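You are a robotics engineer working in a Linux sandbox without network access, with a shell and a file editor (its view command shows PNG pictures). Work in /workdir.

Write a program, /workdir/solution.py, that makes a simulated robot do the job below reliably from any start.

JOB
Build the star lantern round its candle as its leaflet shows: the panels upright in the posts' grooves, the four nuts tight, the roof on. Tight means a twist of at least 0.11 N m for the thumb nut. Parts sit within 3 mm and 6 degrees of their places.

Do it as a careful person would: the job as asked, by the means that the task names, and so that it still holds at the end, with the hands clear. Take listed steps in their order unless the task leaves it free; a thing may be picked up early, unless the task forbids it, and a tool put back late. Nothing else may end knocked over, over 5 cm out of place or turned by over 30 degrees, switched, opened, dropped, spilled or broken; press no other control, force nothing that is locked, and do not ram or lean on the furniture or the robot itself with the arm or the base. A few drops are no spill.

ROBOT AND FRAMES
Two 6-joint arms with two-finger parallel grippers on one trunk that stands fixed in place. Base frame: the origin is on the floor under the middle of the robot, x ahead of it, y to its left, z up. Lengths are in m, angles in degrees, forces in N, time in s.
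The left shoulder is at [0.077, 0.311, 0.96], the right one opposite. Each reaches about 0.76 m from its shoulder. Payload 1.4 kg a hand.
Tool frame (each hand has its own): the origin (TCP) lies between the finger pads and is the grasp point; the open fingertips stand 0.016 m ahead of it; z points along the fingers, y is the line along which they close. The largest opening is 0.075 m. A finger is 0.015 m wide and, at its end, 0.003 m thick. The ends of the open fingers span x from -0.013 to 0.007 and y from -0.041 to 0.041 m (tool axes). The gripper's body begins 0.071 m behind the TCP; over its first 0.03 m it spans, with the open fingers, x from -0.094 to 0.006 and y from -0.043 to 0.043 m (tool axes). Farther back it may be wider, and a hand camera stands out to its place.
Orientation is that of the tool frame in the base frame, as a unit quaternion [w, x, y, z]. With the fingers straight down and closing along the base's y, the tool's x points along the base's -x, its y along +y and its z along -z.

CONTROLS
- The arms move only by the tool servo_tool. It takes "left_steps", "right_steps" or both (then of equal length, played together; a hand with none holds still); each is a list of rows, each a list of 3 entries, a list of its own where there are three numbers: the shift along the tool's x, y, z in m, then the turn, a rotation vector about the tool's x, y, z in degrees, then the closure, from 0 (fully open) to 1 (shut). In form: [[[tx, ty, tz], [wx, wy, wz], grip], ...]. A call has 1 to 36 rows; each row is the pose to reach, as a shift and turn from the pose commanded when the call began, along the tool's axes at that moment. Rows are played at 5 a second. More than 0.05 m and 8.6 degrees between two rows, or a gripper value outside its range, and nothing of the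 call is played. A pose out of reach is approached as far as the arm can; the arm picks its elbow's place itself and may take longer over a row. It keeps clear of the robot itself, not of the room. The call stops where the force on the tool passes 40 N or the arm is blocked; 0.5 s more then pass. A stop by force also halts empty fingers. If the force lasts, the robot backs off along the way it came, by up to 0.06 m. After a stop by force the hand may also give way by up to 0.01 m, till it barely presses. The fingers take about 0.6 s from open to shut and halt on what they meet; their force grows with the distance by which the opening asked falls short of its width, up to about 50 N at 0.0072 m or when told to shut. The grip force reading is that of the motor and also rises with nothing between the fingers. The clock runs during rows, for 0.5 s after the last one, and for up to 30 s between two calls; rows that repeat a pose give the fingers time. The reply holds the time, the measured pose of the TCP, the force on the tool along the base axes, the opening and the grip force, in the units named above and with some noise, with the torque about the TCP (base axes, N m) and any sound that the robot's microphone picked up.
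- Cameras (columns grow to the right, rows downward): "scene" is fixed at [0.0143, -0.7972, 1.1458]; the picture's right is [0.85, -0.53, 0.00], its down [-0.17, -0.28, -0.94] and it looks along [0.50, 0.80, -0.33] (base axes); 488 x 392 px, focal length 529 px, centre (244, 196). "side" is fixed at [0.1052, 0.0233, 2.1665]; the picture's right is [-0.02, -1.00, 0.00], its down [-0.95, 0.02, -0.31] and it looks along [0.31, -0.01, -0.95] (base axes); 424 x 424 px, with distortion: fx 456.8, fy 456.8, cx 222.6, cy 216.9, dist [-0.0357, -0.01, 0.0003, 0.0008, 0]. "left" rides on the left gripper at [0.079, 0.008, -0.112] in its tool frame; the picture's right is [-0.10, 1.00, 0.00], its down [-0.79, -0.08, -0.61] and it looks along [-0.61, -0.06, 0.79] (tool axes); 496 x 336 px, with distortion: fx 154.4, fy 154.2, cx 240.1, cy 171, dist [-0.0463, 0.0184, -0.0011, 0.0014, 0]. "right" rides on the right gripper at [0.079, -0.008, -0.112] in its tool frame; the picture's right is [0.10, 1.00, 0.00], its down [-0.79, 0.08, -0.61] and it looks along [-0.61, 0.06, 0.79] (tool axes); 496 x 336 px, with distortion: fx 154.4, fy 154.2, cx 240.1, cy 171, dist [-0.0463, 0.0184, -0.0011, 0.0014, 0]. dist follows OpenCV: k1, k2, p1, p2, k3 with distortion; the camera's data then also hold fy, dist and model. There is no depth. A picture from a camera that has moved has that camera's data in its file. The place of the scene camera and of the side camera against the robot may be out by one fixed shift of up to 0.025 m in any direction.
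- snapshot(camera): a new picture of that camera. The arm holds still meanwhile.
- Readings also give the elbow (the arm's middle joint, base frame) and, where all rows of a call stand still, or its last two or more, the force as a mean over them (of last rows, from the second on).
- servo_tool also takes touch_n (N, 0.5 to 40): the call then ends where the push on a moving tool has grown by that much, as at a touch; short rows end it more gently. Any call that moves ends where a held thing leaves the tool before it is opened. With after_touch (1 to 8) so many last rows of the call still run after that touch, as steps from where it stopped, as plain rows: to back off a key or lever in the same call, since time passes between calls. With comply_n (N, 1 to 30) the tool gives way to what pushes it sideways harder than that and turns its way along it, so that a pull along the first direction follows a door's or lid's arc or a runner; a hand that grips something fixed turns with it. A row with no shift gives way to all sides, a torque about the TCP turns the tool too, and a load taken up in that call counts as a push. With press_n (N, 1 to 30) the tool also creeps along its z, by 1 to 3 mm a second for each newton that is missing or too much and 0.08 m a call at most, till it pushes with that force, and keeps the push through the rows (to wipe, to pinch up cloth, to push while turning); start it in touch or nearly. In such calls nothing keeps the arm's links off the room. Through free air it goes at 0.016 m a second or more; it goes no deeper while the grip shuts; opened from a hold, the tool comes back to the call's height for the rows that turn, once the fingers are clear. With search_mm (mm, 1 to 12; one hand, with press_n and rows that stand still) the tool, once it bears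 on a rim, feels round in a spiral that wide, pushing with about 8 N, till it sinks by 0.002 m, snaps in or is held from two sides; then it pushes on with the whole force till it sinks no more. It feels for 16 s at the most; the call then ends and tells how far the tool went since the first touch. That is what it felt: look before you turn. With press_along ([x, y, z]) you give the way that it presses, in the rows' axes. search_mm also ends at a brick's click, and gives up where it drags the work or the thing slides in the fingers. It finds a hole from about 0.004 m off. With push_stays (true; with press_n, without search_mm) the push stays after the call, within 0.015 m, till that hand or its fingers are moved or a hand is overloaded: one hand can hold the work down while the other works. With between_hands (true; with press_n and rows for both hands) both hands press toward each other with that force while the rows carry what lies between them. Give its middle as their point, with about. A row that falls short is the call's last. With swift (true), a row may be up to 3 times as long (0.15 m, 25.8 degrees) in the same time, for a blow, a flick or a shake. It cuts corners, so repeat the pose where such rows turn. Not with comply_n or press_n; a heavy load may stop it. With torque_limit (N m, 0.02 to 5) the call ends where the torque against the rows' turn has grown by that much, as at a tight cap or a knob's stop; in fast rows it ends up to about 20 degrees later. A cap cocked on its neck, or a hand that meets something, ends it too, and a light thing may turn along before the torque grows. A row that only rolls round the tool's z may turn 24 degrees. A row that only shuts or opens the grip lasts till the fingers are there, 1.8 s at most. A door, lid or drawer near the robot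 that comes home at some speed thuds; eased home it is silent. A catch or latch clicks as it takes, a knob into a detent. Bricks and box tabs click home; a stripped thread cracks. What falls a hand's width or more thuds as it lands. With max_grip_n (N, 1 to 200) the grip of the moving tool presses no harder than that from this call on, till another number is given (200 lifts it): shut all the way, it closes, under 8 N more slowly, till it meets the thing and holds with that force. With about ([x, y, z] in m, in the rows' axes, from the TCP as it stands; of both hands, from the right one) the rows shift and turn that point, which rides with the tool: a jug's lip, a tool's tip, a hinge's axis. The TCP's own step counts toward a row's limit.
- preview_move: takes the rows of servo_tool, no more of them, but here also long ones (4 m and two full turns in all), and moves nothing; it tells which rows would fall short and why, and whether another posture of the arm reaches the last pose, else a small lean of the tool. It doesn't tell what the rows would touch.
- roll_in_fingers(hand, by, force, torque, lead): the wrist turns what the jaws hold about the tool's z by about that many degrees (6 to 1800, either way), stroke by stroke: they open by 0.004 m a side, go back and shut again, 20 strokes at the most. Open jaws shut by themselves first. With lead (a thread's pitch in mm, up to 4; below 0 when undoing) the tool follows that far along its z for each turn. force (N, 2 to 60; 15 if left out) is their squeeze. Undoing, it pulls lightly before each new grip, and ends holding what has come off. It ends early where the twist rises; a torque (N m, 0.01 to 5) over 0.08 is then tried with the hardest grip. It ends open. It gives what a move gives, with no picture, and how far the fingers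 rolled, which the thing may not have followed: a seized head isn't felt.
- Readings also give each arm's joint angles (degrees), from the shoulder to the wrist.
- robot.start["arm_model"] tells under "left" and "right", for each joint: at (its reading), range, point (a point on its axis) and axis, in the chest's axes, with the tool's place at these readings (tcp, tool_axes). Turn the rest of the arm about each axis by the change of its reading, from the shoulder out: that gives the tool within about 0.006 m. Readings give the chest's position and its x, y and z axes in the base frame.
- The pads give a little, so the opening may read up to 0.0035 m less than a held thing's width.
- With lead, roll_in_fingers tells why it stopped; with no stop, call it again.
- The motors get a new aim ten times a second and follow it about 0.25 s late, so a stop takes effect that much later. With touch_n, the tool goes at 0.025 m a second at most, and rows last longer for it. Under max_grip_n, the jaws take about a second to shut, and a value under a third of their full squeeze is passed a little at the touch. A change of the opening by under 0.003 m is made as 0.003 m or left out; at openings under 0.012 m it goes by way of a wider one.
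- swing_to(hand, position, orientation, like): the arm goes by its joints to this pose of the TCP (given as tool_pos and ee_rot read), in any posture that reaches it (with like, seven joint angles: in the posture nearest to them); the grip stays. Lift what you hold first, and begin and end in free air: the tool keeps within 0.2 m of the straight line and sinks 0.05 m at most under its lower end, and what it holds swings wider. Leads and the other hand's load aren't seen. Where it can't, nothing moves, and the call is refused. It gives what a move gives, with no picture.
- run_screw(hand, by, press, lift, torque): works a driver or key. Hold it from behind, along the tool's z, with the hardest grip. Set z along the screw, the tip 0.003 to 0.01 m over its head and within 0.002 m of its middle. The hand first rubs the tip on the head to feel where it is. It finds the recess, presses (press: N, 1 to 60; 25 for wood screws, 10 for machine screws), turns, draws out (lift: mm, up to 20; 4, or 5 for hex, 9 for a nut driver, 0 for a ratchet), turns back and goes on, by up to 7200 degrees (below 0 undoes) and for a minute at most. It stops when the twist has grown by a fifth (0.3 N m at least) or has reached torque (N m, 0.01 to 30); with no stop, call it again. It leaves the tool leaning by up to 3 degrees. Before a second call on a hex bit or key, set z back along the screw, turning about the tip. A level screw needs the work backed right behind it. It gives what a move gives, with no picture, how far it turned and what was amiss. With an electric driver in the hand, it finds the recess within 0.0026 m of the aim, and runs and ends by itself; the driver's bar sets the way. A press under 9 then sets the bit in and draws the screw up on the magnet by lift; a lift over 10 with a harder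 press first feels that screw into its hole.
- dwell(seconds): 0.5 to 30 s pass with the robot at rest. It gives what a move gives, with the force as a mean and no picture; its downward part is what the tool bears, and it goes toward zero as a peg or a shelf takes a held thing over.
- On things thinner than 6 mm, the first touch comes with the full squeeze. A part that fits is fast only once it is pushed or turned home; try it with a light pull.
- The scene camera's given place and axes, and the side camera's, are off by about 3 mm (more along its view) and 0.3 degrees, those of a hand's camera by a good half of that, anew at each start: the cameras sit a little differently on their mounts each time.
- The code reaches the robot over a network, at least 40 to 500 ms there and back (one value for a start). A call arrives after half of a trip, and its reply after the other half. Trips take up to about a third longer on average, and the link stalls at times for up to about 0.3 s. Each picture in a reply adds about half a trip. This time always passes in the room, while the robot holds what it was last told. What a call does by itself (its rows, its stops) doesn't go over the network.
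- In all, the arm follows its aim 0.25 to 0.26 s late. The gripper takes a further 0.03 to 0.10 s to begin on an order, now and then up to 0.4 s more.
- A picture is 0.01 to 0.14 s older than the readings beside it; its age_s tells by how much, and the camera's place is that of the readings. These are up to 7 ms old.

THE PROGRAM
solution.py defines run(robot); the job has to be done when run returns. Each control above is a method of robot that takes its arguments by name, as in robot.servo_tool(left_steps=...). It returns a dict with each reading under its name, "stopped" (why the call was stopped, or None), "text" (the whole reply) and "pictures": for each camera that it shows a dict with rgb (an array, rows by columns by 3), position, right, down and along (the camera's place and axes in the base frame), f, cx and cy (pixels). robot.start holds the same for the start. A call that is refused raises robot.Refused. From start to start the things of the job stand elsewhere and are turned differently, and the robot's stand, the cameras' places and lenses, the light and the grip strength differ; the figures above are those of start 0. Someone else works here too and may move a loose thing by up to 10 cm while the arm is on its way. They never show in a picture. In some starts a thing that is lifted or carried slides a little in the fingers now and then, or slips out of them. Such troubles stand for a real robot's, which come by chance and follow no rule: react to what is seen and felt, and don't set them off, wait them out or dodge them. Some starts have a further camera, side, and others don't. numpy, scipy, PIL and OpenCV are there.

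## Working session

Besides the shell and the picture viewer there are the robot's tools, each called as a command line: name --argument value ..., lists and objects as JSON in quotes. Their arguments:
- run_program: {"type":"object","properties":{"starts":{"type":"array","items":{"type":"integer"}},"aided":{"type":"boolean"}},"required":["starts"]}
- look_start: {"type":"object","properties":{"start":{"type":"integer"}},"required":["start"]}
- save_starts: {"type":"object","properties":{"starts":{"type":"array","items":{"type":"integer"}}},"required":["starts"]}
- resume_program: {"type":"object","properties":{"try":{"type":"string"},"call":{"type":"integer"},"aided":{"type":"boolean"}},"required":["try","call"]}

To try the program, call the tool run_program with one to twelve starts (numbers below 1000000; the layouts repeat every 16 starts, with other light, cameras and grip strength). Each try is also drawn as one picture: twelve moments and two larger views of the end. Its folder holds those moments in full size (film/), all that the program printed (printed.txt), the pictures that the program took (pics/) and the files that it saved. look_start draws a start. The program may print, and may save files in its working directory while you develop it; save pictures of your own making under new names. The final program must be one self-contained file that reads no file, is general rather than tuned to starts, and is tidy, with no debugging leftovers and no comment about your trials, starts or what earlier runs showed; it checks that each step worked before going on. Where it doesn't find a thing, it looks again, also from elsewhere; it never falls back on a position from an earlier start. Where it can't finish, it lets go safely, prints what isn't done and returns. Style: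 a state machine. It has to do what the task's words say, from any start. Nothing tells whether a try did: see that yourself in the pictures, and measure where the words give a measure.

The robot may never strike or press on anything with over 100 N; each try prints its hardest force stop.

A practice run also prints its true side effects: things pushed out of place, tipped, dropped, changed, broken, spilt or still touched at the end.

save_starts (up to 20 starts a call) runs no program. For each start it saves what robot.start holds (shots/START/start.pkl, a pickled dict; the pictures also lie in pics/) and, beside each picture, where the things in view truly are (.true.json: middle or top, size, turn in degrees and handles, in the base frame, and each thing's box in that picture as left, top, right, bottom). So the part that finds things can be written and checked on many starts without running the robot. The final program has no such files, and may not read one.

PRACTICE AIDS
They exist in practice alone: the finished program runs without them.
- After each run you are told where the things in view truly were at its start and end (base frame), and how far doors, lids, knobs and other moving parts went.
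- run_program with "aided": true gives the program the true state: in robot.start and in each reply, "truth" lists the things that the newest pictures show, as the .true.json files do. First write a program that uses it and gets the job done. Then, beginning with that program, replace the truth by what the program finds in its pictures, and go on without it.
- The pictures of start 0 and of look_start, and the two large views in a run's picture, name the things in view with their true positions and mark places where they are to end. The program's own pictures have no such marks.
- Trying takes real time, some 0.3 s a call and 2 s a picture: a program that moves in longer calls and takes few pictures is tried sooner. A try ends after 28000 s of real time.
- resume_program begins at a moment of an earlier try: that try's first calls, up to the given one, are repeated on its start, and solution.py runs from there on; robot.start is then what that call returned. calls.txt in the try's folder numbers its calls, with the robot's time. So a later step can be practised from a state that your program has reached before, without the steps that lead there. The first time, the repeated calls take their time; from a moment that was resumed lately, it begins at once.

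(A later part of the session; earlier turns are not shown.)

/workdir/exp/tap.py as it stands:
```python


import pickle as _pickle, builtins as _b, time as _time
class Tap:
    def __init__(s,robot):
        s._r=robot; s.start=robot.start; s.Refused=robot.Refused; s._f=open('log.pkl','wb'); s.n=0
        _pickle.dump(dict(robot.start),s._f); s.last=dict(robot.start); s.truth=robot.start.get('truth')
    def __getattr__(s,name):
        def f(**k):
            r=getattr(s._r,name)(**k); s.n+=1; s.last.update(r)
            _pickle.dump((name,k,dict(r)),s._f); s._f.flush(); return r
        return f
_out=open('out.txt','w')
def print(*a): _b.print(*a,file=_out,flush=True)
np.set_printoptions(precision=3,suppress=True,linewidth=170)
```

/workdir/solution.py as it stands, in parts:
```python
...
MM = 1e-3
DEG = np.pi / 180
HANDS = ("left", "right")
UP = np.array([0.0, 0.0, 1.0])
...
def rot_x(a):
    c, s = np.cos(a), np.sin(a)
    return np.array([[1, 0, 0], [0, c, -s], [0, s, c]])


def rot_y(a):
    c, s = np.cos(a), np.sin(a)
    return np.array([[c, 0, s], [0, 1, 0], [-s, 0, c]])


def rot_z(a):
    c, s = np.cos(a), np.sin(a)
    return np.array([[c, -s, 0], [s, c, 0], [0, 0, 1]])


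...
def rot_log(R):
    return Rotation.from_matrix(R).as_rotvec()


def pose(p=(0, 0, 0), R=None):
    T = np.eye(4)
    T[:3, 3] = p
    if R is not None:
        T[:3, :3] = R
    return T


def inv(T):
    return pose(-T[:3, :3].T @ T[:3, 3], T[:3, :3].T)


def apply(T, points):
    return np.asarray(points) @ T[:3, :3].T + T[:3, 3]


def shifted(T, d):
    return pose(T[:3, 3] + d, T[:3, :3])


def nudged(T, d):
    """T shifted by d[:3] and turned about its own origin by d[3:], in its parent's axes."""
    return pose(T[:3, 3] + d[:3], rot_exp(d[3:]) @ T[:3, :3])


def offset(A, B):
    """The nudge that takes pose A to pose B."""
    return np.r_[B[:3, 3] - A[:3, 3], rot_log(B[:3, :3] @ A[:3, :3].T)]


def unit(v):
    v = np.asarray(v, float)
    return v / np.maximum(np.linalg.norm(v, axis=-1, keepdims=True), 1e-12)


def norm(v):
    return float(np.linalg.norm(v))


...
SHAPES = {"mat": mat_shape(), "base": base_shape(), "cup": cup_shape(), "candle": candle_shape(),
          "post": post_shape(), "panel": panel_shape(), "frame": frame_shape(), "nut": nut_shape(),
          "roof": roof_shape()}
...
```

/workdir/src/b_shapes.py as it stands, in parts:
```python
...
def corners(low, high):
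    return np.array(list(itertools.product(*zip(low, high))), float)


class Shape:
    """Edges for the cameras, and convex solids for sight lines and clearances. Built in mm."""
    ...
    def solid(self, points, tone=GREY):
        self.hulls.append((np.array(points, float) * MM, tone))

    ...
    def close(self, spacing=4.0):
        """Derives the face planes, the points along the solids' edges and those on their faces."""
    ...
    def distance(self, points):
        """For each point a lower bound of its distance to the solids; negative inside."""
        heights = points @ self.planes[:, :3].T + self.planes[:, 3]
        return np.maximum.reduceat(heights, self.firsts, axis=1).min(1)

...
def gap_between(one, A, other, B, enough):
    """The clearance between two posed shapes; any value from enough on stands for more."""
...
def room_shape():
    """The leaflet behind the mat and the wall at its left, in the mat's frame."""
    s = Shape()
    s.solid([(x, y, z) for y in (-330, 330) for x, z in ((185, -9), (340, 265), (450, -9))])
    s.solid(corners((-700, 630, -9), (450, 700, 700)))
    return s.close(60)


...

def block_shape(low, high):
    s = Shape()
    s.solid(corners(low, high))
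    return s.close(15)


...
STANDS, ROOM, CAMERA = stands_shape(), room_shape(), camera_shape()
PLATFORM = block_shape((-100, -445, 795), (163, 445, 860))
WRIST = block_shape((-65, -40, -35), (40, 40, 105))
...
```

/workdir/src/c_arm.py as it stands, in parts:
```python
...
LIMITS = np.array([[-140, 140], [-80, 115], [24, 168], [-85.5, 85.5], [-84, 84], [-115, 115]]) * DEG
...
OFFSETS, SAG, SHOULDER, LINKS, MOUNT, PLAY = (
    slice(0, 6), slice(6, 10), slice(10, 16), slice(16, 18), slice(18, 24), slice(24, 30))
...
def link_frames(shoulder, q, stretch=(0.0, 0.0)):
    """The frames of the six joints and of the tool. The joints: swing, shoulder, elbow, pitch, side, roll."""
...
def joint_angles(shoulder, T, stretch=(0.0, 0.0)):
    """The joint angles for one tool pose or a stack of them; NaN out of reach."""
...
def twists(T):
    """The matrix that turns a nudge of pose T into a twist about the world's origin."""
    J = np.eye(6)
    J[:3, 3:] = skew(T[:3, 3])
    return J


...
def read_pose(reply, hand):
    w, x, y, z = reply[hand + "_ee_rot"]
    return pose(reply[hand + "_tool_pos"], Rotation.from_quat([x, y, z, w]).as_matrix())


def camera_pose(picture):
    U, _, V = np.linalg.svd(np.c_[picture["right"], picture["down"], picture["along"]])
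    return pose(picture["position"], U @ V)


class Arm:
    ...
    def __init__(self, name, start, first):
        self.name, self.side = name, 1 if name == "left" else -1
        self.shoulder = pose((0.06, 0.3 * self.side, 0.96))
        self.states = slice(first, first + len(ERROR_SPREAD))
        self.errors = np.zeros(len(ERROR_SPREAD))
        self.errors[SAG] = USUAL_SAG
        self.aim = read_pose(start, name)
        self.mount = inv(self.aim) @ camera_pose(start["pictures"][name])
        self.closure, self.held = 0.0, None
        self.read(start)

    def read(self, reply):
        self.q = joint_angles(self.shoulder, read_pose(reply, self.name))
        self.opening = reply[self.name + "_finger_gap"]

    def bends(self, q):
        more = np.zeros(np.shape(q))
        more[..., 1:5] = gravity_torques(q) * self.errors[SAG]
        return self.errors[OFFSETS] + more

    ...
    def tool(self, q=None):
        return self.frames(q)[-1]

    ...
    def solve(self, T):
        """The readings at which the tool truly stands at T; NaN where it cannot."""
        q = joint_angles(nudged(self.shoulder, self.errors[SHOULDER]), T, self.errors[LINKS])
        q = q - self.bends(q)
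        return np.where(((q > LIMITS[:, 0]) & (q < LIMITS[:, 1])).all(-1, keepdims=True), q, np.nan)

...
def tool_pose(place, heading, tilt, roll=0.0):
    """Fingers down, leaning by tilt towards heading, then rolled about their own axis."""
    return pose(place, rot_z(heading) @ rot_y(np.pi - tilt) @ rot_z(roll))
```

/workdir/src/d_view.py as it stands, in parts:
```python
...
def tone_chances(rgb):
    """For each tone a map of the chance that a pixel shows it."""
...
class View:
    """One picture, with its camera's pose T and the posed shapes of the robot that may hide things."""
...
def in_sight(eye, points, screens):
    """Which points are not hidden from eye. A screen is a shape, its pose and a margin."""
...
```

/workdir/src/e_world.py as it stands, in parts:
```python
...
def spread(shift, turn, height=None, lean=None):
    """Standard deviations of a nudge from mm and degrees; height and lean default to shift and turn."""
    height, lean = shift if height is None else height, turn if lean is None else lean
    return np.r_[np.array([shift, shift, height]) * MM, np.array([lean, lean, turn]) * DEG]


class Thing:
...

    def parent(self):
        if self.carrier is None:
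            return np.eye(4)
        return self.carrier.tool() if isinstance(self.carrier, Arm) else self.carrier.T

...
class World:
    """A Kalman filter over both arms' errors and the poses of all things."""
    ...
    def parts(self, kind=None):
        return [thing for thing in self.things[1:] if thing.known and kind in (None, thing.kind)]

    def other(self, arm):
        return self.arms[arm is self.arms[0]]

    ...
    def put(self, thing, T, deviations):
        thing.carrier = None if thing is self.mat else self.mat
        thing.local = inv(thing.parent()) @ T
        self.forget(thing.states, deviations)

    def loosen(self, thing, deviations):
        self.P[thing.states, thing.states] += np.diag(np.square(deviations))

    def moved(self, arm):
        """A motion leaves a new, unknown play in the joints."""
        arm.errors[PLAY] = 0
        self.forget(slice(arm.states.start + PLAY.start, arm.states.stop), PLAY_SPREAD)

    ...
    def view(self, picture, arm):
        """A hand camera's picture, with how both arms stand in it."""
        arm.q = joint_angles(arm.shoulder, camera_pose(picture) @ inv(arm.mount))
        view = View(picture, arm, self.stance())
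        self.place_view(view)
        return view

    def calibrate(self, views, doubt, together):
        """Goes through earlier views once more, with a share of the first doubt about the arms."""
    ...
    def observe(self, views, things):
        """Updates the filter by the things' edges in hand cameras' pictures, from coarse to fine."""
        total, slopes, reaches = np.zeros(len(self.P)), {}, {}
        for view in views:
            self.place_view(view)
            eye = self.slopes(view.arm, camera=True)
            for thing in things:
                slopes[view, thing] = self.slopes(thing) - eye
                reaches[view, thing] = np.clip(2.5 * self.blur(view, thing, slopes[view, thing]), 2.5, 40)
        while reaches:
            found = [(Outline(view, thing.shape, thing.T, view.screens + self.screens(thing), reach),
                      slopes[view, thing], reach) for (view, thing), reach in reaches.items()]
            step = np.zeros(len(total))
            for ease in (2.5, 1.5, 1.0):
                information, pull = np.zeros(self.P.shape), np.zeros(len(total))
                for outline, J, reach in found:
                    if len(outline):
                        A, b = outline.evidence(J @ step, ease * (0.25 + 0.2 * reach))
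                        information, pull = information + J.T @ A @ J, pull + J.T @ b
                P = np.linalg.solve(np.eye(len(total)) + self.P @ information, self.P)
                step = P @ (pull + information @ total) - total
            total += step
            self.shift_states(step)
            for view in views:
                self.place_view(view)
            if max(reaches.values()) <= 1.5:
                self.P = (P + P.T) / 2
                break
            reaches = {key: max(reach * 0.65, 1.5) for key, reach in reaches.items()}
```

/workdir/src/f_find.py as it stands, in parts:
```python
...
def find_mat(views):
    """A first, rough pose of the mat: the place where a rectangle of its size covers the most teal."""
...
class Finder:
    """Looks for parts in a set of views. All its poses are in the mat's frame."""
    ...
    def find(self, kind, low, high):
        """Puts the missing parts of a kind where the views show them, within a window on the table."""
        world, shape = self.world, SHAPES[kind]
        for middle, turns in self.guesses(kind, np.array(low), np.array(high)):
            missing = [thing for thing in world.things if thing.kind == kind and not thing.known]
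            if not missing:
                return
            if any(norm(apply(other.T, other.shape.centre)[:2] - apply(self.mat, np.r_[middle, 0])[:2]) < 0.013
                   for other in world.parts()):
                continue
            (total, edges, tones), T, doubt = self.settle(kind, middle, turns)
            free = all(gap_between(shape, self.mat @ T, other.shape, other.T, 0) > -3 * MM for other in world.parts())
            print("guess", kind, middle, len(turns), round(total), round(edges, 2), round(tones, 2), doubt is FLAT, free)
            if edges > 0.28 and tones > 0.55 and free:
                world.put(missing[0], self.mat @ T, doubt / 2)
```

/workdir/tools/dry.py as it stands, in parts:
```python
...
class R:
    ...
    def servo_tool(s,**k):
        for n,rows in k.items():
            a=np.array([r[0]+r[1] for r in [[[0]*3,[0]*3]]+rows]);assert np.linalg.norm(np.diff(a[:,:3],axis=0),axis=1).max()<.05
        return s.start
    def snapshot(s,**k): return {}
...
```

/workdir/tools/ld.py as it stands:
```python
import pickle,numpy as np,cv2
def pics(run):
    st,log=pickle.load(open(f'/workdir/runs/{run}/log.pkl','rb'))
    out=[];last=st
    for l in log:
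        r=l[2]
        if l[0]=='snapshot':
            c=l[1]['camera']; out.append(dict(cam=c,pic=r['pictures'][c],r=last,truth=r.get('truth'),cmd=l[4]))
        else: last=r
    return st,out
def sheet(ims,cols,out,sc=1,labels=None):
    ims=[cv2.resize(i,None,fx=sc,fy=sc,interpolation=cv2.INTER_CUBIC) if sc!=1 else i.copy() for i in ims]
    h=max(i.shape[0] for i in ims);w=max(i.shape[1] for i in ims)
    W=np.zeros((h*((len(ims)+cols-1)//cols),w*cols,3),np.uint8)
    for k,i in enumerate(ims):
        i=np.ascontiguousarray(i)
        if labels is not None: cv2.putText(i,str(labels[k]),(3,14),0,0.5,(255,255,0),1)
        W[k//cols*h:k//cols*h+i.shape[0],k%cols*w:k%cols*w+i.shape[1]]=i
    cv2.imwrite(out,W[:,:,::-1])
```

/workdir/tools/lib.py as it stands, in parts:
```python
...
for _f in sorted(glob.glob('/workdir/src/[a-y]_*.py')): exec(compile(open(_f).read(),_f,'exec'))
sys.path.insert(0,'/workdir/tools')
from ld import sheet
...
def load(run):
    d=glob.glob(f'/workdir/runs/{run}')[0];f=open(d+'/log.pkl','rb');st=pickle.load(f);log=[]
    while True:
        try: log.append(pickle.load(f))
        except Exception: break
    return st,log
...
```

```bash
cd /workdir && python - <<'EOF'
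p='src/f_find.py';s=open(p).read()
s=s.replace("if edges > 0.28 and tones > 0.55 and free:","if edges > 0.2 and edges + tones > 0.95 and free:")
open(p,'w').write(s)
p='src/b_shapes.py';s=open(p).read()
s=s.replace('''    """The leaflet behind the mat and the wall at its left, in the mat's frame."""
    s = Shape()
''','''    """The leaflet behind the mat and the wall at its left, in the mat's frame."""
    s = Shape()
''')
s=s.replace('''PLATFORM = block_shape''','''TABLE_TOP = block_shape((-215, -700, -100), (450, 700, -9), 200)
PLATFORM = block_shape''').replace('''def block_shape(low, high):
    s = Shape()
    s.solid(corners(low, high))
    return s.close(15)''','''def block_shape(low, high, spacing=15):
    s = Shape()
    s.solid(corners(low, high))
    return s.close(spacing)''')
open(p,'w').write(s)
p='src/e_world.py';s=open(p).read()
s=s.replace('''    def parent(self):''','''    def rides(self, owner):
        """Whether it is owner, or moves with it."""
        return owner in (self, self.carrier) or (isinstance(self.carrier, Thing) and self.carrier.rides(owner))

    @property
    def middle(self):
        return apply(self.T, self.shape.centre)

    def parent(self):''')
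s=s.replace('''    def loosen(self, thing, deviations):
        self.P[thing.states, thing.states] += np.diag(np.square(deviations))
''','''    def loosen(self, thing, deviations, about=None):
        """Adds doubt about a thing's pose; its turns are about a point in its carrier's frame."""
        M = twists(pose(np.zeros(3) if about is None else about - thing.local[:3, 3])) * deviations
        self.P[thing.states, thing.states] += M @ M.T
''')
s=s.replace('''        arm.q = joint_angles(arm.shoulder, camera_pose(picture) @ inv(arm.mount))
''','''        arm.q = joint_angles(arm.shoulder, camera_pose(picture) @ inv(arm.mount))
''')
open(p,'w').write(s)
p='src/c_arm.py';s=open(p).read()
s=s.replace('''        self.closure, self.held = 0.0, None
''','''        self.closure, self.held, self.lag = 0.0, None, np.zeros(6)
''')
open(p,'w').write(s)
EOF
cat > src/g_space.py <<'EOF'


# ---------------------------------------------------------------- free space

class Trouble(Exception):
    """A step that did not go as planned."""


class Space:
    """What one arm has to keep clear of, as the world stands."""

    def __init__(self, world, arm, skip=(), alone=False):
        self.arm, mat = arm, world.mat.T
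        self.load = [(thing.shape, inv(arm.tool()) @ thing.T) for thing in world.parts() if thing.rides(arm)]
        self.solids = [(thing.shape, thing.T, 0) for thing in world.parts()
                       if not thing.rides(arm) and thing not in skip]
        self.solids += [(shape, mat, 0) for shape in (world.mat.shape, STANDS, TABLE_TOP) if shape not in skip]
        self.solids += [(ROOM, mat, 0.012), (PLATFORM, np.eye(4), 0.02)]
        if not alone:
            self.solids += [(shape, T, 0.02) for shape, T in world.other(arm).bodies()]
        self.backs = np.array([inv(T) for _, T, _ in self.solids])
        self.boxes = np.array([[shape.low - more, shape.high + more] for shape, _, more in self.solids])

    def gaps(self, bodies, enough):
        """The clearances, where less than enough, between posed shapes and the solids."""
        found = []
        for body, B in bodies:
            centres = self.backs[:, :3] @ B @ np.r_[body.centre, 1]
            apart = np.linalg.norm(centres - np.clip(centres, self.boxes[:, 0], self.boxes[:, 1]), axis=1)
            for k in np.nonzero(apart < body.radius + enough)[0]:
                shape, T, more = self.solids[k]
                found.append(gap_between(shape, T, body, B, enough + more) - more)
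        return np.array(found + [enough])

    def gap(self, q, enough):
        """The clearance of the arm, with what it holds, at the readings q."""
        bodies = self.arm.bodies(q)
        return self.gaps(bodies + [(shape, bodies[0][1] @ T) for shape, T in self.load], enough).min()

    def route(self, start, end, margin=0.018):
        """Corners of a free way between two postures: straight, or lifted, or drawn back on the way."""
        ends = [self.gap(q, margin) - 1.5 * MM for q in (start, end)]
        lift, ways = np.array([0, -1.0, 0, 0.5, 0, 0]) * DEG, [[]]
        for high in (5, 10, 16, 24):
            ways += [[start + high * lift], [end + high * lift], [start + high * lift, end + high * lift]]
        for drawn in (PARKED, PARKED + 12 * lift):
            back = [np.r_[q[0], drawn[1:4], q[4:]] for q in (start, end)]
            ways += [[start + high * lift, *back, end + high * lift] for high in (0, 10, 20)]
        for way in ways:
            way = [start] + [np.clip(q, *LIMITS.T) for q in way] + [end]
            qs = np.vstack([np.linspace(a, b, int(swept(a, b) / 0.012) + 2)[1:] for a, b in zip(way, way[1:])])
            done = np.cumsum([swept(a, b) for a, b in zip([start, *qs], qs)])
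            needs = np.minimum(np.minimum(ends[0] + 0.15 * done, ends[1] + 0.15 * (done[-1] - done)), margin)
            if all(self.gap(qs[k], margin) >= needs[k] for k in np.argsort(np.arange(len(qs)) * 0.618 % 1)):
                return way[1:]
        return None


PARKED = np.array([0, -10, 95, 70, 0, 0]) * DEG


def swept(a, b):
    """About how far the hand's parts go between two postures."""
    return norm((b - a) * [0.45, 0.45, 0.4, 0.28, 0.2, 0.11])


def strain(q):
    """A cost for postures near a joint's limit, or far from plain."""
    room = np.minimum(q - LIMITS[:, 0], LIMITS[:, 1] - q) / DEG
    return (np.maximum(1 - room / [10, 10, 22, 10, 25, 12], 0) ** 2).sum(-1) * 3 + (q[..., 4] / 0.8) ** 2


def viewpoints(world, arm, points, before=(), clear_of=(), distance=0.17):
    """Postures that show the points from near by, and from another side than before; best first."""
    middle, space = np.mean(points, axis=0), Space(world, arm)
    heading = np.arctan2(*(middle - arm.shoulder[:3, 3])[1::-1])
    turns = np.array([rot_z(heading) @ rot_y(np.pi - tilt * DEG) @ rot_x(side * DEG) @ rot_z(roll * DEG)
                      for tilt in (0, 18, 36, 54, 72) for side in (-25, 0, 25) for roll in (-90, -45, 0, 45, 90)])
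    sights = unit([(-0.2, 0, 1), (-0.45, -0.6, 1), (-0.45, 0.6, 1), (-0.05, -0.35, 1), (-0.05, 0.35, 1)])
    ranges = distance * np.array([1, 1.2, 1.5, 2])
    R, sight, far = (np.array(column) for column in zip(*itertools.product(turns, sights, ranges)))
    rays = np.einsum("nij,nj->ni", R, sight)
    eyes, poses = middle - rays * far[:, None], np.tile(np.eye(4), (len(R), 1, 1))
    poses[:, :3, :3], poses[:, :3, 3] = R, eyes - R @ arm.eye()[:3, 3]
    qs = arm.solve(poses)
    costs = 3 * far / distance + strain(qs) + 0.35 * np.linalg.norm(qs - arm.q, axis=1) + (rays[:, 2] + 0.7) ** 2 * 3
    for eye in before:
        costs += 4 * (rays @ unit(middle - eye)) ** 4
    screens = world.screens() + [(shape, T, 5 * MM) for shape, T in list(clear_of) + world.other(arm).bodies()]
    screens = [(shape, T, grow) for shape, T, grow in screens if shape.distance(apply(inv(T), points)).min() > 2 * MM + grow]
    space.solids += [(shape, T, 0.025) for shape, T in clear_of]
    for k in np.argsort(costs)[:min(np.isfinite(costs).sum(), 400)]:
        bodies = arm.bodies(qs[k])
        if in_sight(eyes[k], points, screens + [(*bodies[0], 2 * MM)]).mean() > 0.75 and space.gap(qs[k], 0.025) > 0.022:
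            if all(gap_between(*body, *other, 0.045) >= 0.045 for body in bodies for other in clear_of):
                yield qs[k]
EOF
sed -i '/space.solids += \[(shape, T, 0.025)/d' src/g_space.py
cat > src/i_rig.py <<'EOF'


# ---------------------------------------------------------------- moving and looking

# How far each joint backs off before it runs up to a pose, so that friction and play come out alike each time.
RUN_UP = np.array([1.1, 1.3, 1.2, 1.0, 0.6, 0.9]) * DEG


class Rig:
    """The robot's controls, in terms of true poses. It keeps the world up to date."""

    def __init__(self, robot, world):
        self.robot, self.world = robot, world

    def note(self, arm, reply):
        for each in self.world.arms:
            each.read(reply)
        if arm.held and arm.opening < arm.held.width - 4 * MM - 0.1 * arm.held.width:
            raise Trouble("the part left the fingers")
        return reply

    def play(self, arm, qs, **options):
        """Commands the postures one by one. A stop raises Trouble."""
        for first in range(0, len(qs), 36):
            aims = [link_frames(arm.shoulder, q)[-1] for q in qs[first:first + 36]]
            steps = [inv(arm.aim) @ T for T in aims]
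            rows = [[D[:3, 3].tolist(), (rot_log(D[:3, :3]) / DEG).tolist(), arm.closure] for D in steps]
            reply = self.robot.servo_tool(**{arm.name + "_steps": rows}, **options)
            short = reply["stopped"] or any("reach" in key for key in reply)
            arm.aim = read_pose(reply, arm.name) if short else aims[-1]
            self.note(arm, reply)
            if short:
                raise Trouble(f"the {arm.name} arm stopped: {reply['stopped']}")
        return reply

    @staticmethod
    def commanded(arm):
        return joint_angles(arm.shoulder, arm.aim)

    @staticmethod
    def glide(arm, a, b, pace=1.0):
        """Rows from one posture to another that start and end softly."""
        poses = [link_frames(arm.shoulder, q)[-1] for q in np.linspace(a, b, 9)]
        steps = np.array([offset(A, B) for A, B in zip(poses, poses[1:])])
        longest = max(np.linalg.norm(steps[:, :3], axis=1).max() / 0.045, np.linalg.norm(steps[:, 3:], axis=1).max() / 0.14)
        u = np.linspace(0, 1, int(12 * longest / pace) + 3)[1:, None]
        return list(a + u * u * (3 - 2 * u) * (b - a))

    def travel(self, arm, q):
        """Takes a free way to a posture, and tells whether there was one."""
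        way = Space(self.world, arm).route(arm.q, q)
        if way is not None:
            self.world.moved(arm)
            corners_ = [self.commanded(arm)] + way
            self.play(arm, [row for a, b in zip(corners_, way) for row in self.glide(arm, a, b) + [b]])
        return way is not None

    @staticmethod
    def posture(arm, T):
        q = joint_angles(nudged(arm.shoulder, arm.errors[SHOULDER]), T, arm.errors[LINKS])
        if np.isnan(q).any():
            raise Trouble("out of reach")
        return q - arm.bends(q) - arm.errors[PLAY]

    def arrive(self, arm, T, onward):
        """Runs up to a pose the way it is to go on, and learns by how much the joints lag that way."""
        q = self.posture(arm, T)
        way = np.sign(self.posture(arm, shifted(T, 0.01 * onward)) - q + np.array([1, 0, 0, 0, 1, 1]) * 0.12 * DEG)
        end = q + arm.lag
        back = end - way * RUN_UP
        self.play(arm, self.glide(arm, self.commanded(arm), back)[1:] + [back] + self.glide(arm, back, end, 0.2) + [end])
        arm.lag = end - arm.q

    def line(self, arm, T, step=4 * MM):
        """Goes straight to a pose."""
        now = arm.tool(self.commanded(arm) - arm.lag + arm.errors[PLAY])
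        d = offset(now, T)
        count = int(max(norm(d[:3]), 0.1 * norm(d[3:])) / step) + 1
        qs = [self.posture(arm, nudged(now, d * k / count)) + arm.lag for k in range(1, count + 1)]
        return self.play(arm, qs + qs[-1:])

    def snap(self, arm):
        return self.world.view(self.robot.snapshot(camera=arm.name)["pictures"][arm.name], arm)

    def look(self, arm):
        view = self.snap(arm)
        self.world.observe([view], [self.world.mat] + self.world.parts())
        return view
EOF
cat > exp/e5.py <<'EOF'
def survey(rig):
    w=rig.world;st=rig.robot.start
    V=[w.view(st['pictures'][a.name],a) for a in w.arms]
    w.put(w.mat,find_mat(V+[View(p) for n,p in st['pictures'].items() if n not in HANDS]),spread(15,2,5,0.001))
    park=lambda a:PARKED-np.r_[a.side*5*DEG,np.zeros(5)]
    rig.travel(w.arms[0],park(w.arms[0]))
    for arm in w.arms[::-1]:
        s=-arm.side
        for x,y,tilt,side,roll,z in((-130,-110,0,0,0,.97),(-120,-330,-5,0,0,.96),(-20,-330,15,0,80,.97),(40,-260,20,0,0,.96),(-20,-200,15,0,-80,.96),(40,-40,20,0,0,.96),(-60,-20,10,15,50,.95),(-100,-200,10,-15,-40,.95)):
            p=apply(w.mat.T,np.array([x,y*s,0])*MM)
            for more in range(0,40,5):
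                d=p-arm.shoulder[:3,3];R=rot_z(np.arctan2(d[1],d[0]))@rot_y(np.pi-(tilt+more)*DEG)@rot_x(side*s*DEG)@rot_z(roll*s*DEG)
                look=R@[-.3,0,.95];m=R@arm.mount[:3,3];q=arm.solve(pose(p-(p[2]-m[2]-z)/look[2]*look-m,R))
                if not np.isnan(q[0]) and Space(w,arm).gap(q,.03)>=.029 and rig.travel(arm,q): V.append(rig.snap(arm));break
            else: print('skip',x,y)
        rig.travel(arm,park(arm))
    w.calibrate(V,1,True);w.calibrate(V,.1,False)
    F=Finder(w,V[2:])
    for k in ('panel','roof','base','frame','post','candle','cup','nut'): F.find(k,(-.212,-.56),(.18,.56))
    w.calibrate(V,.1,False)
    return V
def run(robot):
    robot=Tap(robot);w=World(robot.start);rig=Rig(robot,w);V=survey(rig)
    _pickle.dump((w,robot.n),open('state.pkl','wb'));print('calls',robot.n)
    arm=w.arms[0];rng=np.random.default_rng(0)
    sc=[1e3]*3+[57.3]*3
    for p,tilt,roll in (((.41,.07,.98),25,0),((.36,.15,.98),0,80),((.40,.0,.99),25,-45)):
        T=tool_pose(p,np.arctan2(p[1]-.3,p[0]-.06),tilt*DEG,roll*DEG);print('pose',p,np.degrees(arm.solve(T)))
        rig.travel(arm,arm.solve(T))
        for k in range(5):
            if k>1: T=shifted(T,rng.normal(0,.001,3))
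            rig.arrive(arm,T,-UP);e=offset(T,arm.tool())*sc;w.moved(arm);rig.look(arm)
            print('arrive',e.round(2),'lag',np.degrees(arm.lag).round(2),'play',np.degrees(arm.errors[PLAY]).round(2));w.moved(arm)
        for dz in (.004,.012,.04,.08):
            T2=shifted(T,-UP*dz);rig.line(arm,T2);e=offset(T2,arm.tool())*sc;w.moved(arm);rig.look(arm)
            print('line  ',e.round(2),'lag',np.degrees(rig.commanded(arm)-arm.q).round(2),'play',np.degrees(arm.errors[PLAY]).round(2));w.moved(arm)
    rig.travel(arm,PARKED)
    for t in w.parts('nut')[:2]+w.parts('cup')+w.parts('candle')+[w.base]+w.parts('post')[:1]:
        arm=min(w.arms,key=lambda a:abs(a.shoulder[1,3]-t.middle[1]));B=[]
        for k in range(2):
            pts=apply(t.T,t.shape.tips[::len(t.shape.tips)//8])
            for q in viewpoints(w,arm,pts,B,distance=.14):
                if rig.travel(arm,q): v=rig.look(arm);B.append(v.eye);print(t.kind,robot.n,norm(v.eye-t.middle));break
        rig.travel(arm,PARKED)
EOF
cat src/[a-y]_*.py exp/tap.py exp/e5.py > solution.py
```

```text
(no output)
```

run_program --starts '[16,19,27]' --aided true

```text
start 16: the program crashed; ended at 73 s after 35 calls; force stops 0; side effects: none; picture: runs/007_start16/film.png
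truly, at the start (base frame, m): lantern base middle [0.569, -0.149, 0.807], turned -121.0 degrees; candle cup middle [0.43, -0.051, 0.757], turned -159.0 degrees; battery candle middle [0.412, 0.316, 0.769], turned -164.0 degrees; grooved post middle [0.515, 0.16, 0.791], turned -90.0 degrees; star panel middle [0.514, 0.27, 0.793], turned -90.0 degrees; grooved post middle [0.515, 0.1, 0.791], turned 0.0 degrees; star panel middle [0.556, 0.27, 0.793], turned -90.0 degrees; grooved post middle [0.59, 0.16, 0.791], turned -90.0 degrees; star panel middle [0.598, 0.27, 0.793], turned -90.0 degrees; grooved post middle [0.59, 0.1, 0.791], turned -180.0 degrees; star panel middle [0.64, 0.27, 0.793], turned -90.0 degrees; top frame middle [0.605, -0.32, 0.762], turned -90.0 degrees; lantern roof middle [0.43, -0.422, 0.769], turned -155.0 degrees; thumb nut middle [0.44, -0.296, 0.757], turned 120.0 degrees; thumb nut middle [0.46, -0.118, 0.757], turned -100.0 degrees; thumb nut middle [0.459, 0.073, 0.757], turned 152.0 degrees
truly, at the end (base frame, m): lantern base middle [0.569, -0.149, 0.807], turned -121.0 degrees; candle cup middle [0.43, -0.051, 0.757], turned -159.0 degrees; battery candle middle [0.412, 0.316, 0.769], turned -164.0 degrees; grooved post middle [0.515, 0.16, 0.791], turned -90.0 degrees; star panel middle [0.514, 0.27, 0.793], turned -90.0 degrees; grooved post middle [0.515, 0.1, 0.791], turned 0.0 degrees; star panel middle [0.556, 0.27, 0.793], turned -90.0 degrees; grooved post middle [0.59, 0.16, 0.791], turned -90.0 degrees; star panel middle [0.598, 0.27, 0.793], turned -90.0 degrees; grooved post middle [0.59, 0.1, 0.791], turned -180.0 degrees; star panel middle [0.64, 0.27, 0.793], turned -90.0 degrees; top frame middle [0.605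, -0.32, 0.762], turned -90.0 degrees; lantern roof middle [0.43, -0.422, 0.769], turned -155.0 degrees; thumb nut middle [0.44, -0.296, 0.757], turned 120.0 degrees; thumb nut middle [0.46, -0.118, 0.757], turned -100.0 degrees; thumb nut middle [0.459, 0.073, 0.757], turned 152.0 degrees
Traceback (most recent call last):
  File "solution.py", line 1332, in run
    _pickle.dump((w,robot.n),open('state.pkl','wb'));print('calls',robot.n)
    ~~~~~~~~~~~~^^^^^^^^^^^^^^^^^^^^^^^^^^^^^^^^^^^^
_pickle.PicklingError: Can't pickle <class '<run_path>.World'>: import of module '<run_path>' failed

start 19: the program crashed; ended at 71 s after 35 calls; force stops 0; side effects: none; picture: runs/007_start19/film.png
truly, at the start (base frame, m): lantern base middle [0.522, 0.017, 0.807], turned -17.0 degrees; candle cup middle [0.299, 0.091, 0.755], turned -144.0 degrees; battery candle middle [0.393, 0.315, 0.769], turned 117.0 degrees; grooved post middle [0.464, 0.177, 0.791], turned -89.0 degrees; star panel middle [0.461, 0.287, 0.793], turned -89.0 degrees; grooved post middle [0.465, 0.117, 0.791], turned 1.0 degrees; star panel middle [0.503, 0.287, 0.793], turned -89.0 degrees; grooved post middle [0.539, 0.178, 0.791], turned -89.0 degrees; star panel middle [0.545, 0.288, 0.793], turned -89.0 degrees; grooved post middle [0.54, 0.118, 0.791], turned -179.0 degrees; star panel middle [0.587, 0.289, 0.793], turned -89.0 degrees; top frame middle [0.563, -0.302, 0.762], turned -89.0 degrees; lantern roof middle [0.329, -0.203, 0.771], turned 108.0 degrees; thumb nut middle [0.335, -0.317, 0.757], turned 55.0 degrees; thumb nut middle [0.471, -0.131, 0.757], turned -86.0 degrees; thumb nut middle [0.468, -0.215, 0.757], turned 101.0 degrees
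truly, at the end (base frame, m): lantern base middle [0.522, 0.017, 0.807], turned -17.0 degrees; candle cup middle [0.299, 0.091, 0.755], turned -144.0 degrees; battery candle middle [0.393, 0.315, 0.769], turned 117.0 degrees; grooved post middle [0.464, 0.177, 0.791], turned -89.0 degrees; star panel middle [0.461, 0.287, 0.793], turned -89.0 degrees; grooved post middle [0.465, 0.117, 0.791], turned 1.0 degrees; star panel middle [0.503, 0.287, 0.793], turned -89.0 degrees; grooved post middle [0.539, 0.178, 0.791], turned -89.0 degrees; star panel middle [0.545, 0.288, 0.793], turned -89.0 degrees; grooved post middle [0.54, 0.118, 0.791], turned -179.0 degrees; star panel middle [0.587, 0.289, 0.793], turned -89.0 degrees; top frame middle [0.563, -0.302, 0.762], turned -89.0 degrees; lantern roof middle [0.329, -0.203, 0.771], turned 108.0 degrees; thumb nut middle [0.335, -0.317, 0.757], turned 55.0 degrees; thumb nut middle [0.471, -0.131, 0.757], turned -86.0 degrees; thumb nut middle [0.468, -0.215, 0.757], turned 101.0 degrees
Traceback (most recent call last):
  File "solution.py", line 1332, in run
    _pickle.dump((w,robot.n),open('state.pkl','wb'));print('calls',robot.n)
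    ~~~~~~~~~~~~^^^^^^^^^^^^^^^^^^^^^^^^^^^^^^^^^^^^
_pickle.PicklingError: Can't pickle <class '<run_path>.World'>: import of module '<run_path>' failed

start 27: the program crashed; ended at 75 s after 35 calls; force stops 0; side effects: none; picture: runs/007_start27/film.png
truly, at the start (base frame, m): lantern base middle [0.422, 0.205, 0.807], turned -4.0 degrees; candle cup middle [0.307, -0.001, 0.757], turned 33.0 degrees; battery candle middle [0.254, 0.115, 0.769], turned 35.0 degrees; grooved post middle [0.365, 0.36, 0.791], turned -90.0 degrees; star panel middle [0.364, 0.47, 0.793], turned -90.0 degrees; grooved post middle [0.365, 0.3, 0.791], turned 0.0 degrees; star panel middle [0.406, 0.47, 0.793], turned -90.0 degrees; grooved post middle [0.44, 0.36, 0.791], turned -90.0 degrees; star panel middle [0.448, 0.47, 0.793], turned -90.0 degrees; grooved post middle [0.44, 0.3, 0.791], turned -180.0 degrees; star panel middle [0.49, 0.47, 0.793], turned -90.0 degrees; top frame middle [0.455, -0.12, 0.762], turned -90.0 degrees; lantern roof middle [0.339, -0.186, 0.771], turned -120.0 degrees; thumb nut middle [0.186, -0.11, 0.748], turned 36.0 degrees; thumb nut middle [0.274, -0.102, 0.757], turned -86.0 degrees; thumb nut middle [0.384, 0.057, 0.757], turned -141.0 degrees
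truly, at the end (base frame, m): lantern base middle [0.422, 0.205, 0.807], turned -4.0 degrees; candle cup middle [0.307, -0.001, 0.757], turned 33.0 degrees; battery candle middle [0.254, 0.115, 0.769], turned 35.0 degrees; grooved post middle [0.365, 0.36, 0.791], turned -90.0 degrees; star panel middle [0.364, 0.47, 0.793], turned -90.0 degrees; grooved post middle [0.365, 0.3, 0.791], turned 0.0 degrees; star panel middle [0.406, 0.47, 0.793], turned -90.0 degrees; grooved post middle [0.44, 0.36, 0.791], turned -90.0 degrees; star panel middle [0.448, 0.47, 0.793], turned -90.0 degrees; grooved post middle [0.44, 0.3, 0.791], turned -180.0 degrees; star panel middle [0.49, 0.47, 0.793], turned -90.0 degrees; top frame middle [0.455, -0.12, 0.762], turned -90.0 degrees; lantern roof middle [0.339, -0.186, 0.771], turned -120.0 degrees; thumb nut middle [0.186, -0.11, 0.748], turned 36.0 degrees; thumb nut middle [0.274, -0.102, 0.757], turned -86.0 degrees; thumb nut middle [0.384, 0.057, 0.757], turned -141.0 degrees
Traceback (most recent call last):
  File "solution.py", line 1332, in run
    _pickle.dump((w,robot.n),open('state.pkl','wb'));print('calls',robot.n)
    ~~~~~~~~~~~~^^^^^^^^^^^^^^^^^^^^^^^^^^^^^^^^^^^^
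_pickle.PicklingError: Can't pickle <class '<run_path>.World'>: import of module '<run_path>' failed
```

```bash
cd /workdir && cat > exp/pk.py <<'EOF'


import pickle as _pickle, io as _io
class _P(_pickle.Pickler):
    def persistent_id(s,o):
        g=globals()
        if isinstance(o,type) and g.get(o.__name__) is o and not o.__module__.startswith(('scipy','numpy')): return ('c',o.__name__)
        if isinstance(o,Shape):
            for k,v in SHAPES.items():
                if v is o: return ('s',k)
            for k,v in g.items():
                if v is o: return ('c',k)
        if type(o).__name__=='Tap': return ('r',0)
    def reducer_override(s,o):
        if type(o).__name__=='View':
            return (type(o).__new__,(type(o),),{k:v for k,v in o.__dict__.items() if k not in('image','chances','screens')}) if 0 else (_view,({k:v for k,v in o.__dict__.items() if k not in('image','chances','screens')},))
        return NotImplemented
class _view:
    def __new__(c,d):
        v=View.__new__(View);v.__dict__.update(d);v.image=v.rgb.astype(np.float32);v.chances=tone_chances(v.rgb);v.screens=[];return v
class _U(_pickle.Unpickler):
    robot=None
    def persistent_load(s,p): return {'c':lambda:globals()[p[1]],'s':lambda:SHAPES[p[1]],'r':lambda:s.robot}[p[0]]()
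def save(o,f): _P(open(f,'wb'),4).dump(o)
def restore(f,robot=None):
    u=_U(open(f,'rb'));u.robot=robot;return u.load()
EOF
sed -i "s/_pickle.dump((w,robot.n),open('state.pkl','wb'))/save((w,V),'state.pkl')/" exp/e5.py
sed -i "s#^sys.path.insert(0,'/workdir/tools')#exec(open('/workdir/exp/pk.py').read())\nsys.path.insert(0,'/workdir/tools')#" tools/lib.py
cat > /tmp/t.py <<'EOF'
exec(open('/workdir/tools/lib.py').read())
tr,w,V=pickle.load(open('/tmp/found_006_start16.pkl','rb'));save((w,V),'/tmp/x.pkl');w,V=restore('/tmp/x.pkl');print(os.path.getsize('/tmp/x.pkl'),V[3].arm is w.arms[1])
arm=w.arms[0];arm.q=PARKED;w.arms[1].q=PARKED
for t in w.parts('nut')[:2]+[w.base]:
    t0=time.time();q=next(viewpoints(w,arm,apply(t.T,t.shape.tips[::len(t.shape.tips)//8]),distance=.14),None);t1=time.time()
    if q is not None: print(np.degrees(q),len(Space(w,arm).route(arm.q,q)),t1-t0,time.time()-t1)
EOF
python /tmp/t.py && cat src/[a-y]_*.py exp/pk.py exp/tap.py exp/e5.py > solution.py
```

```text
9701791 True
[-53.397  70.248  56.337 -19.177   3.071 -47.237] 2 0.0319523811340332 0.09603691101074219
[-36.793  40.098  93.445  10.692  -4.917  -9.191] 2 0.02292346954345703 0.05883932113647461
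[-44.814  57.042  63.005   4.476  21.53   39.357] 2 0.057917118072509766 0.08922100067138672
```

run_program --starts '[19,27]' --aided true

```text
start 19: the program ran to its end; ended at 253 s after 123 calls; force stops 0; side effects: none; picture: runs/008_start19/film.png
truly, at the start (base frame, m): lantern base middle [0.522, 0.017, 0.807], turned -17.0 degrees; candle cup middle [0.299, 0.091, 0.755], turned -144.0 degrees; battery candle middle [0.393, 0.315, 0.769], turned 117.0 degrees; grooved post middle [0.464, 0.177, 0.791], turned -89.0 degrees; star panel middle [0.461, 0.287, 0.793], turned -89.0 degrees; grooved post middle [0.465, 0.117, 0.791], turned 1.0 degrees; star panel middle [0.503, 0.287, 0.793], turned -89.0 degrees; grooved post middle [0.539, 0.178, 0.791], turned -89.0 degrees; star panel middle [0.545, 0.288, 0.793], turned -89.0 degrees; grooved post middle [0.54, 0.118, 0.791], turned -179.0 degrees; star panel middle [0.587, 0.289, 0.793], turned -89.0 degrees; top frame middle [0.563, -0.302, 0.762], turned -89.0 degrees; lantern roof middle [0.329, -0.203, 0.771], turned 108.0 degrees; thumb nut middle [0.335, -0.317, 0.757], turned 55.0 degrees; thumb nut middle [0.471, -0.131, 0.757], turned -86.0 degrees; thumb nut middle [0.468, -0.215, 0.757], turned 101.0 degrees
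truly, at the end (base frame, m): lantern base middle [0.522, 0.017, 0.807], turned -17.0 degrees; candle cup middle [0.299, 0.091, 0.755], turned -144.0 degrees; battery candle middle [0.393, 0.315, 0.769], turned 117.0 degrees; grooved post middle [0.464, 0.177, 0.791], turned -89.0 degrees; star panel middle [0.461, 0.287, 0.793], turned -89.0 degrees; grooved post middle [0.465, 0.117, 0.791], turned 1.0 degrees; star panel middle [0.503, 0.287, 0.793], turned -89.0 degrees; grooved post middle [0.539, 0.178, 0.791], turned -89.0 degrees; star panel middle [0.545, 0.288, 0.793], turned -89.0 degrees; grooved post middle [0.54, 0.118, 0.791], turned -179.0 degrees; star panel middle [0.587, 0.289, 0.793], turned -89.0 degrees; top frame middle [0.563, -0.302, 0.762], turned -89.0 degrees; lantern roof middle [0.329, -0.203, 0.771], turned 108.0 degrees; thumb nut middle [0.335, -0.317, 0.757], turned 55.0 degrees; thumb nut middle [0.471, -0.131, 0.757], turned -86.0 degrees; thumb nut middle [0.468, -0.215, 0.757], turned 101.0 degrees

start 27: the program ran to its end; ended at 270 s after 124 calls; force stops 0; side effects: none; picture: runs/008_start27/film.png
truly, at the start (base frame, m): lantern base middle [0.422, 0.205, 0.807], turned -4.0 degrees; candle cup middle [0.307, -0.001, 0.757], turned 33.0 degrees; battery candle middle [0.254, 0.115, 0.769], turned 35.0 degrees; grooved post middle [0.365, 0.36, 0.791], turned -90.0 degrees; star panel middle [0.364, 0.47, 0.793], turned -90.0 degrees; grooved post middle [0.365, 0.3, 0.791], turned 0.0 degrees; star panel middle [0.406, 0.47, 0.793], turned -90.0 degrees; grooved post middle [0.44, 0.36, 0.791], turned -90.0 degrees; star panel middle [0.448, 0.47, 0.793], turned -90.0 degrees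; grooved post middle [0.44, 0.3, 0.791], turned -180.0 degrees; star panel middle [0.49, 0.47, 0.793], turned -90.0 degrees; top frame middle [0.455, -0.12, 0.762], turned -90.0 degrees; lantern roof middle [0.339, -0.186, 0.771], turned -120.0 degrees; thumb nut middle [0.186, -0.11, 0.748], turned 36.0 degrees; thumb nut middle [0.274, -0.102, 0.757], turned -86.0 degrees; thumb nut middle [0.384, 0.057, 0.757], turned -141.0 degrees
truly, at the end (base frame, m): lantern base middle [0.422, 0.205, 0.807], turned -4.0 degrees; candle cup middle [0.307, -0.001, 0.757], turned 33.0 degrees; battery candle middle [0.254, 0.115, 0.769], turned 35.0 degrees; grooved post middle [0.365, 0.36, 0.791], turned -90.0 degrees; star panel middle [0.364, 0.47, 0.793], turned -90.0 degrees; grooved post middle [0.365, 0.3, 0.791], turned 0.0 degrees; star panel middle [0.406, 0.47, 0.793], turned -90.0 degrees; grooved post middle [0.44, 0.36, 0.791], turned -90.0 degrees; star panel middle [0.448, 0.47, 0.793], turned -90.0 degrees; grooved post middle [0.44, 0.3, 0.791], turned -180.0 degrees; star panel middle [0.49, 0.47, 0.793], turned -90.0 degrees; top frame middle [0.455, -0.12, 0.762], turned -90.0 degrees; lantern roof middle [0.339, -0.186, 0.771], turned -120.0 degrees; thumb nut middle [0.186, -0.11, 0.748], turned 36.0 degrees; thumb nut middle [0.274, -0.102, 0.757], turned -86.0 degrees; thumb nut middle [0.384, 0.057, 0.757], turned -141.0 degrees
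```

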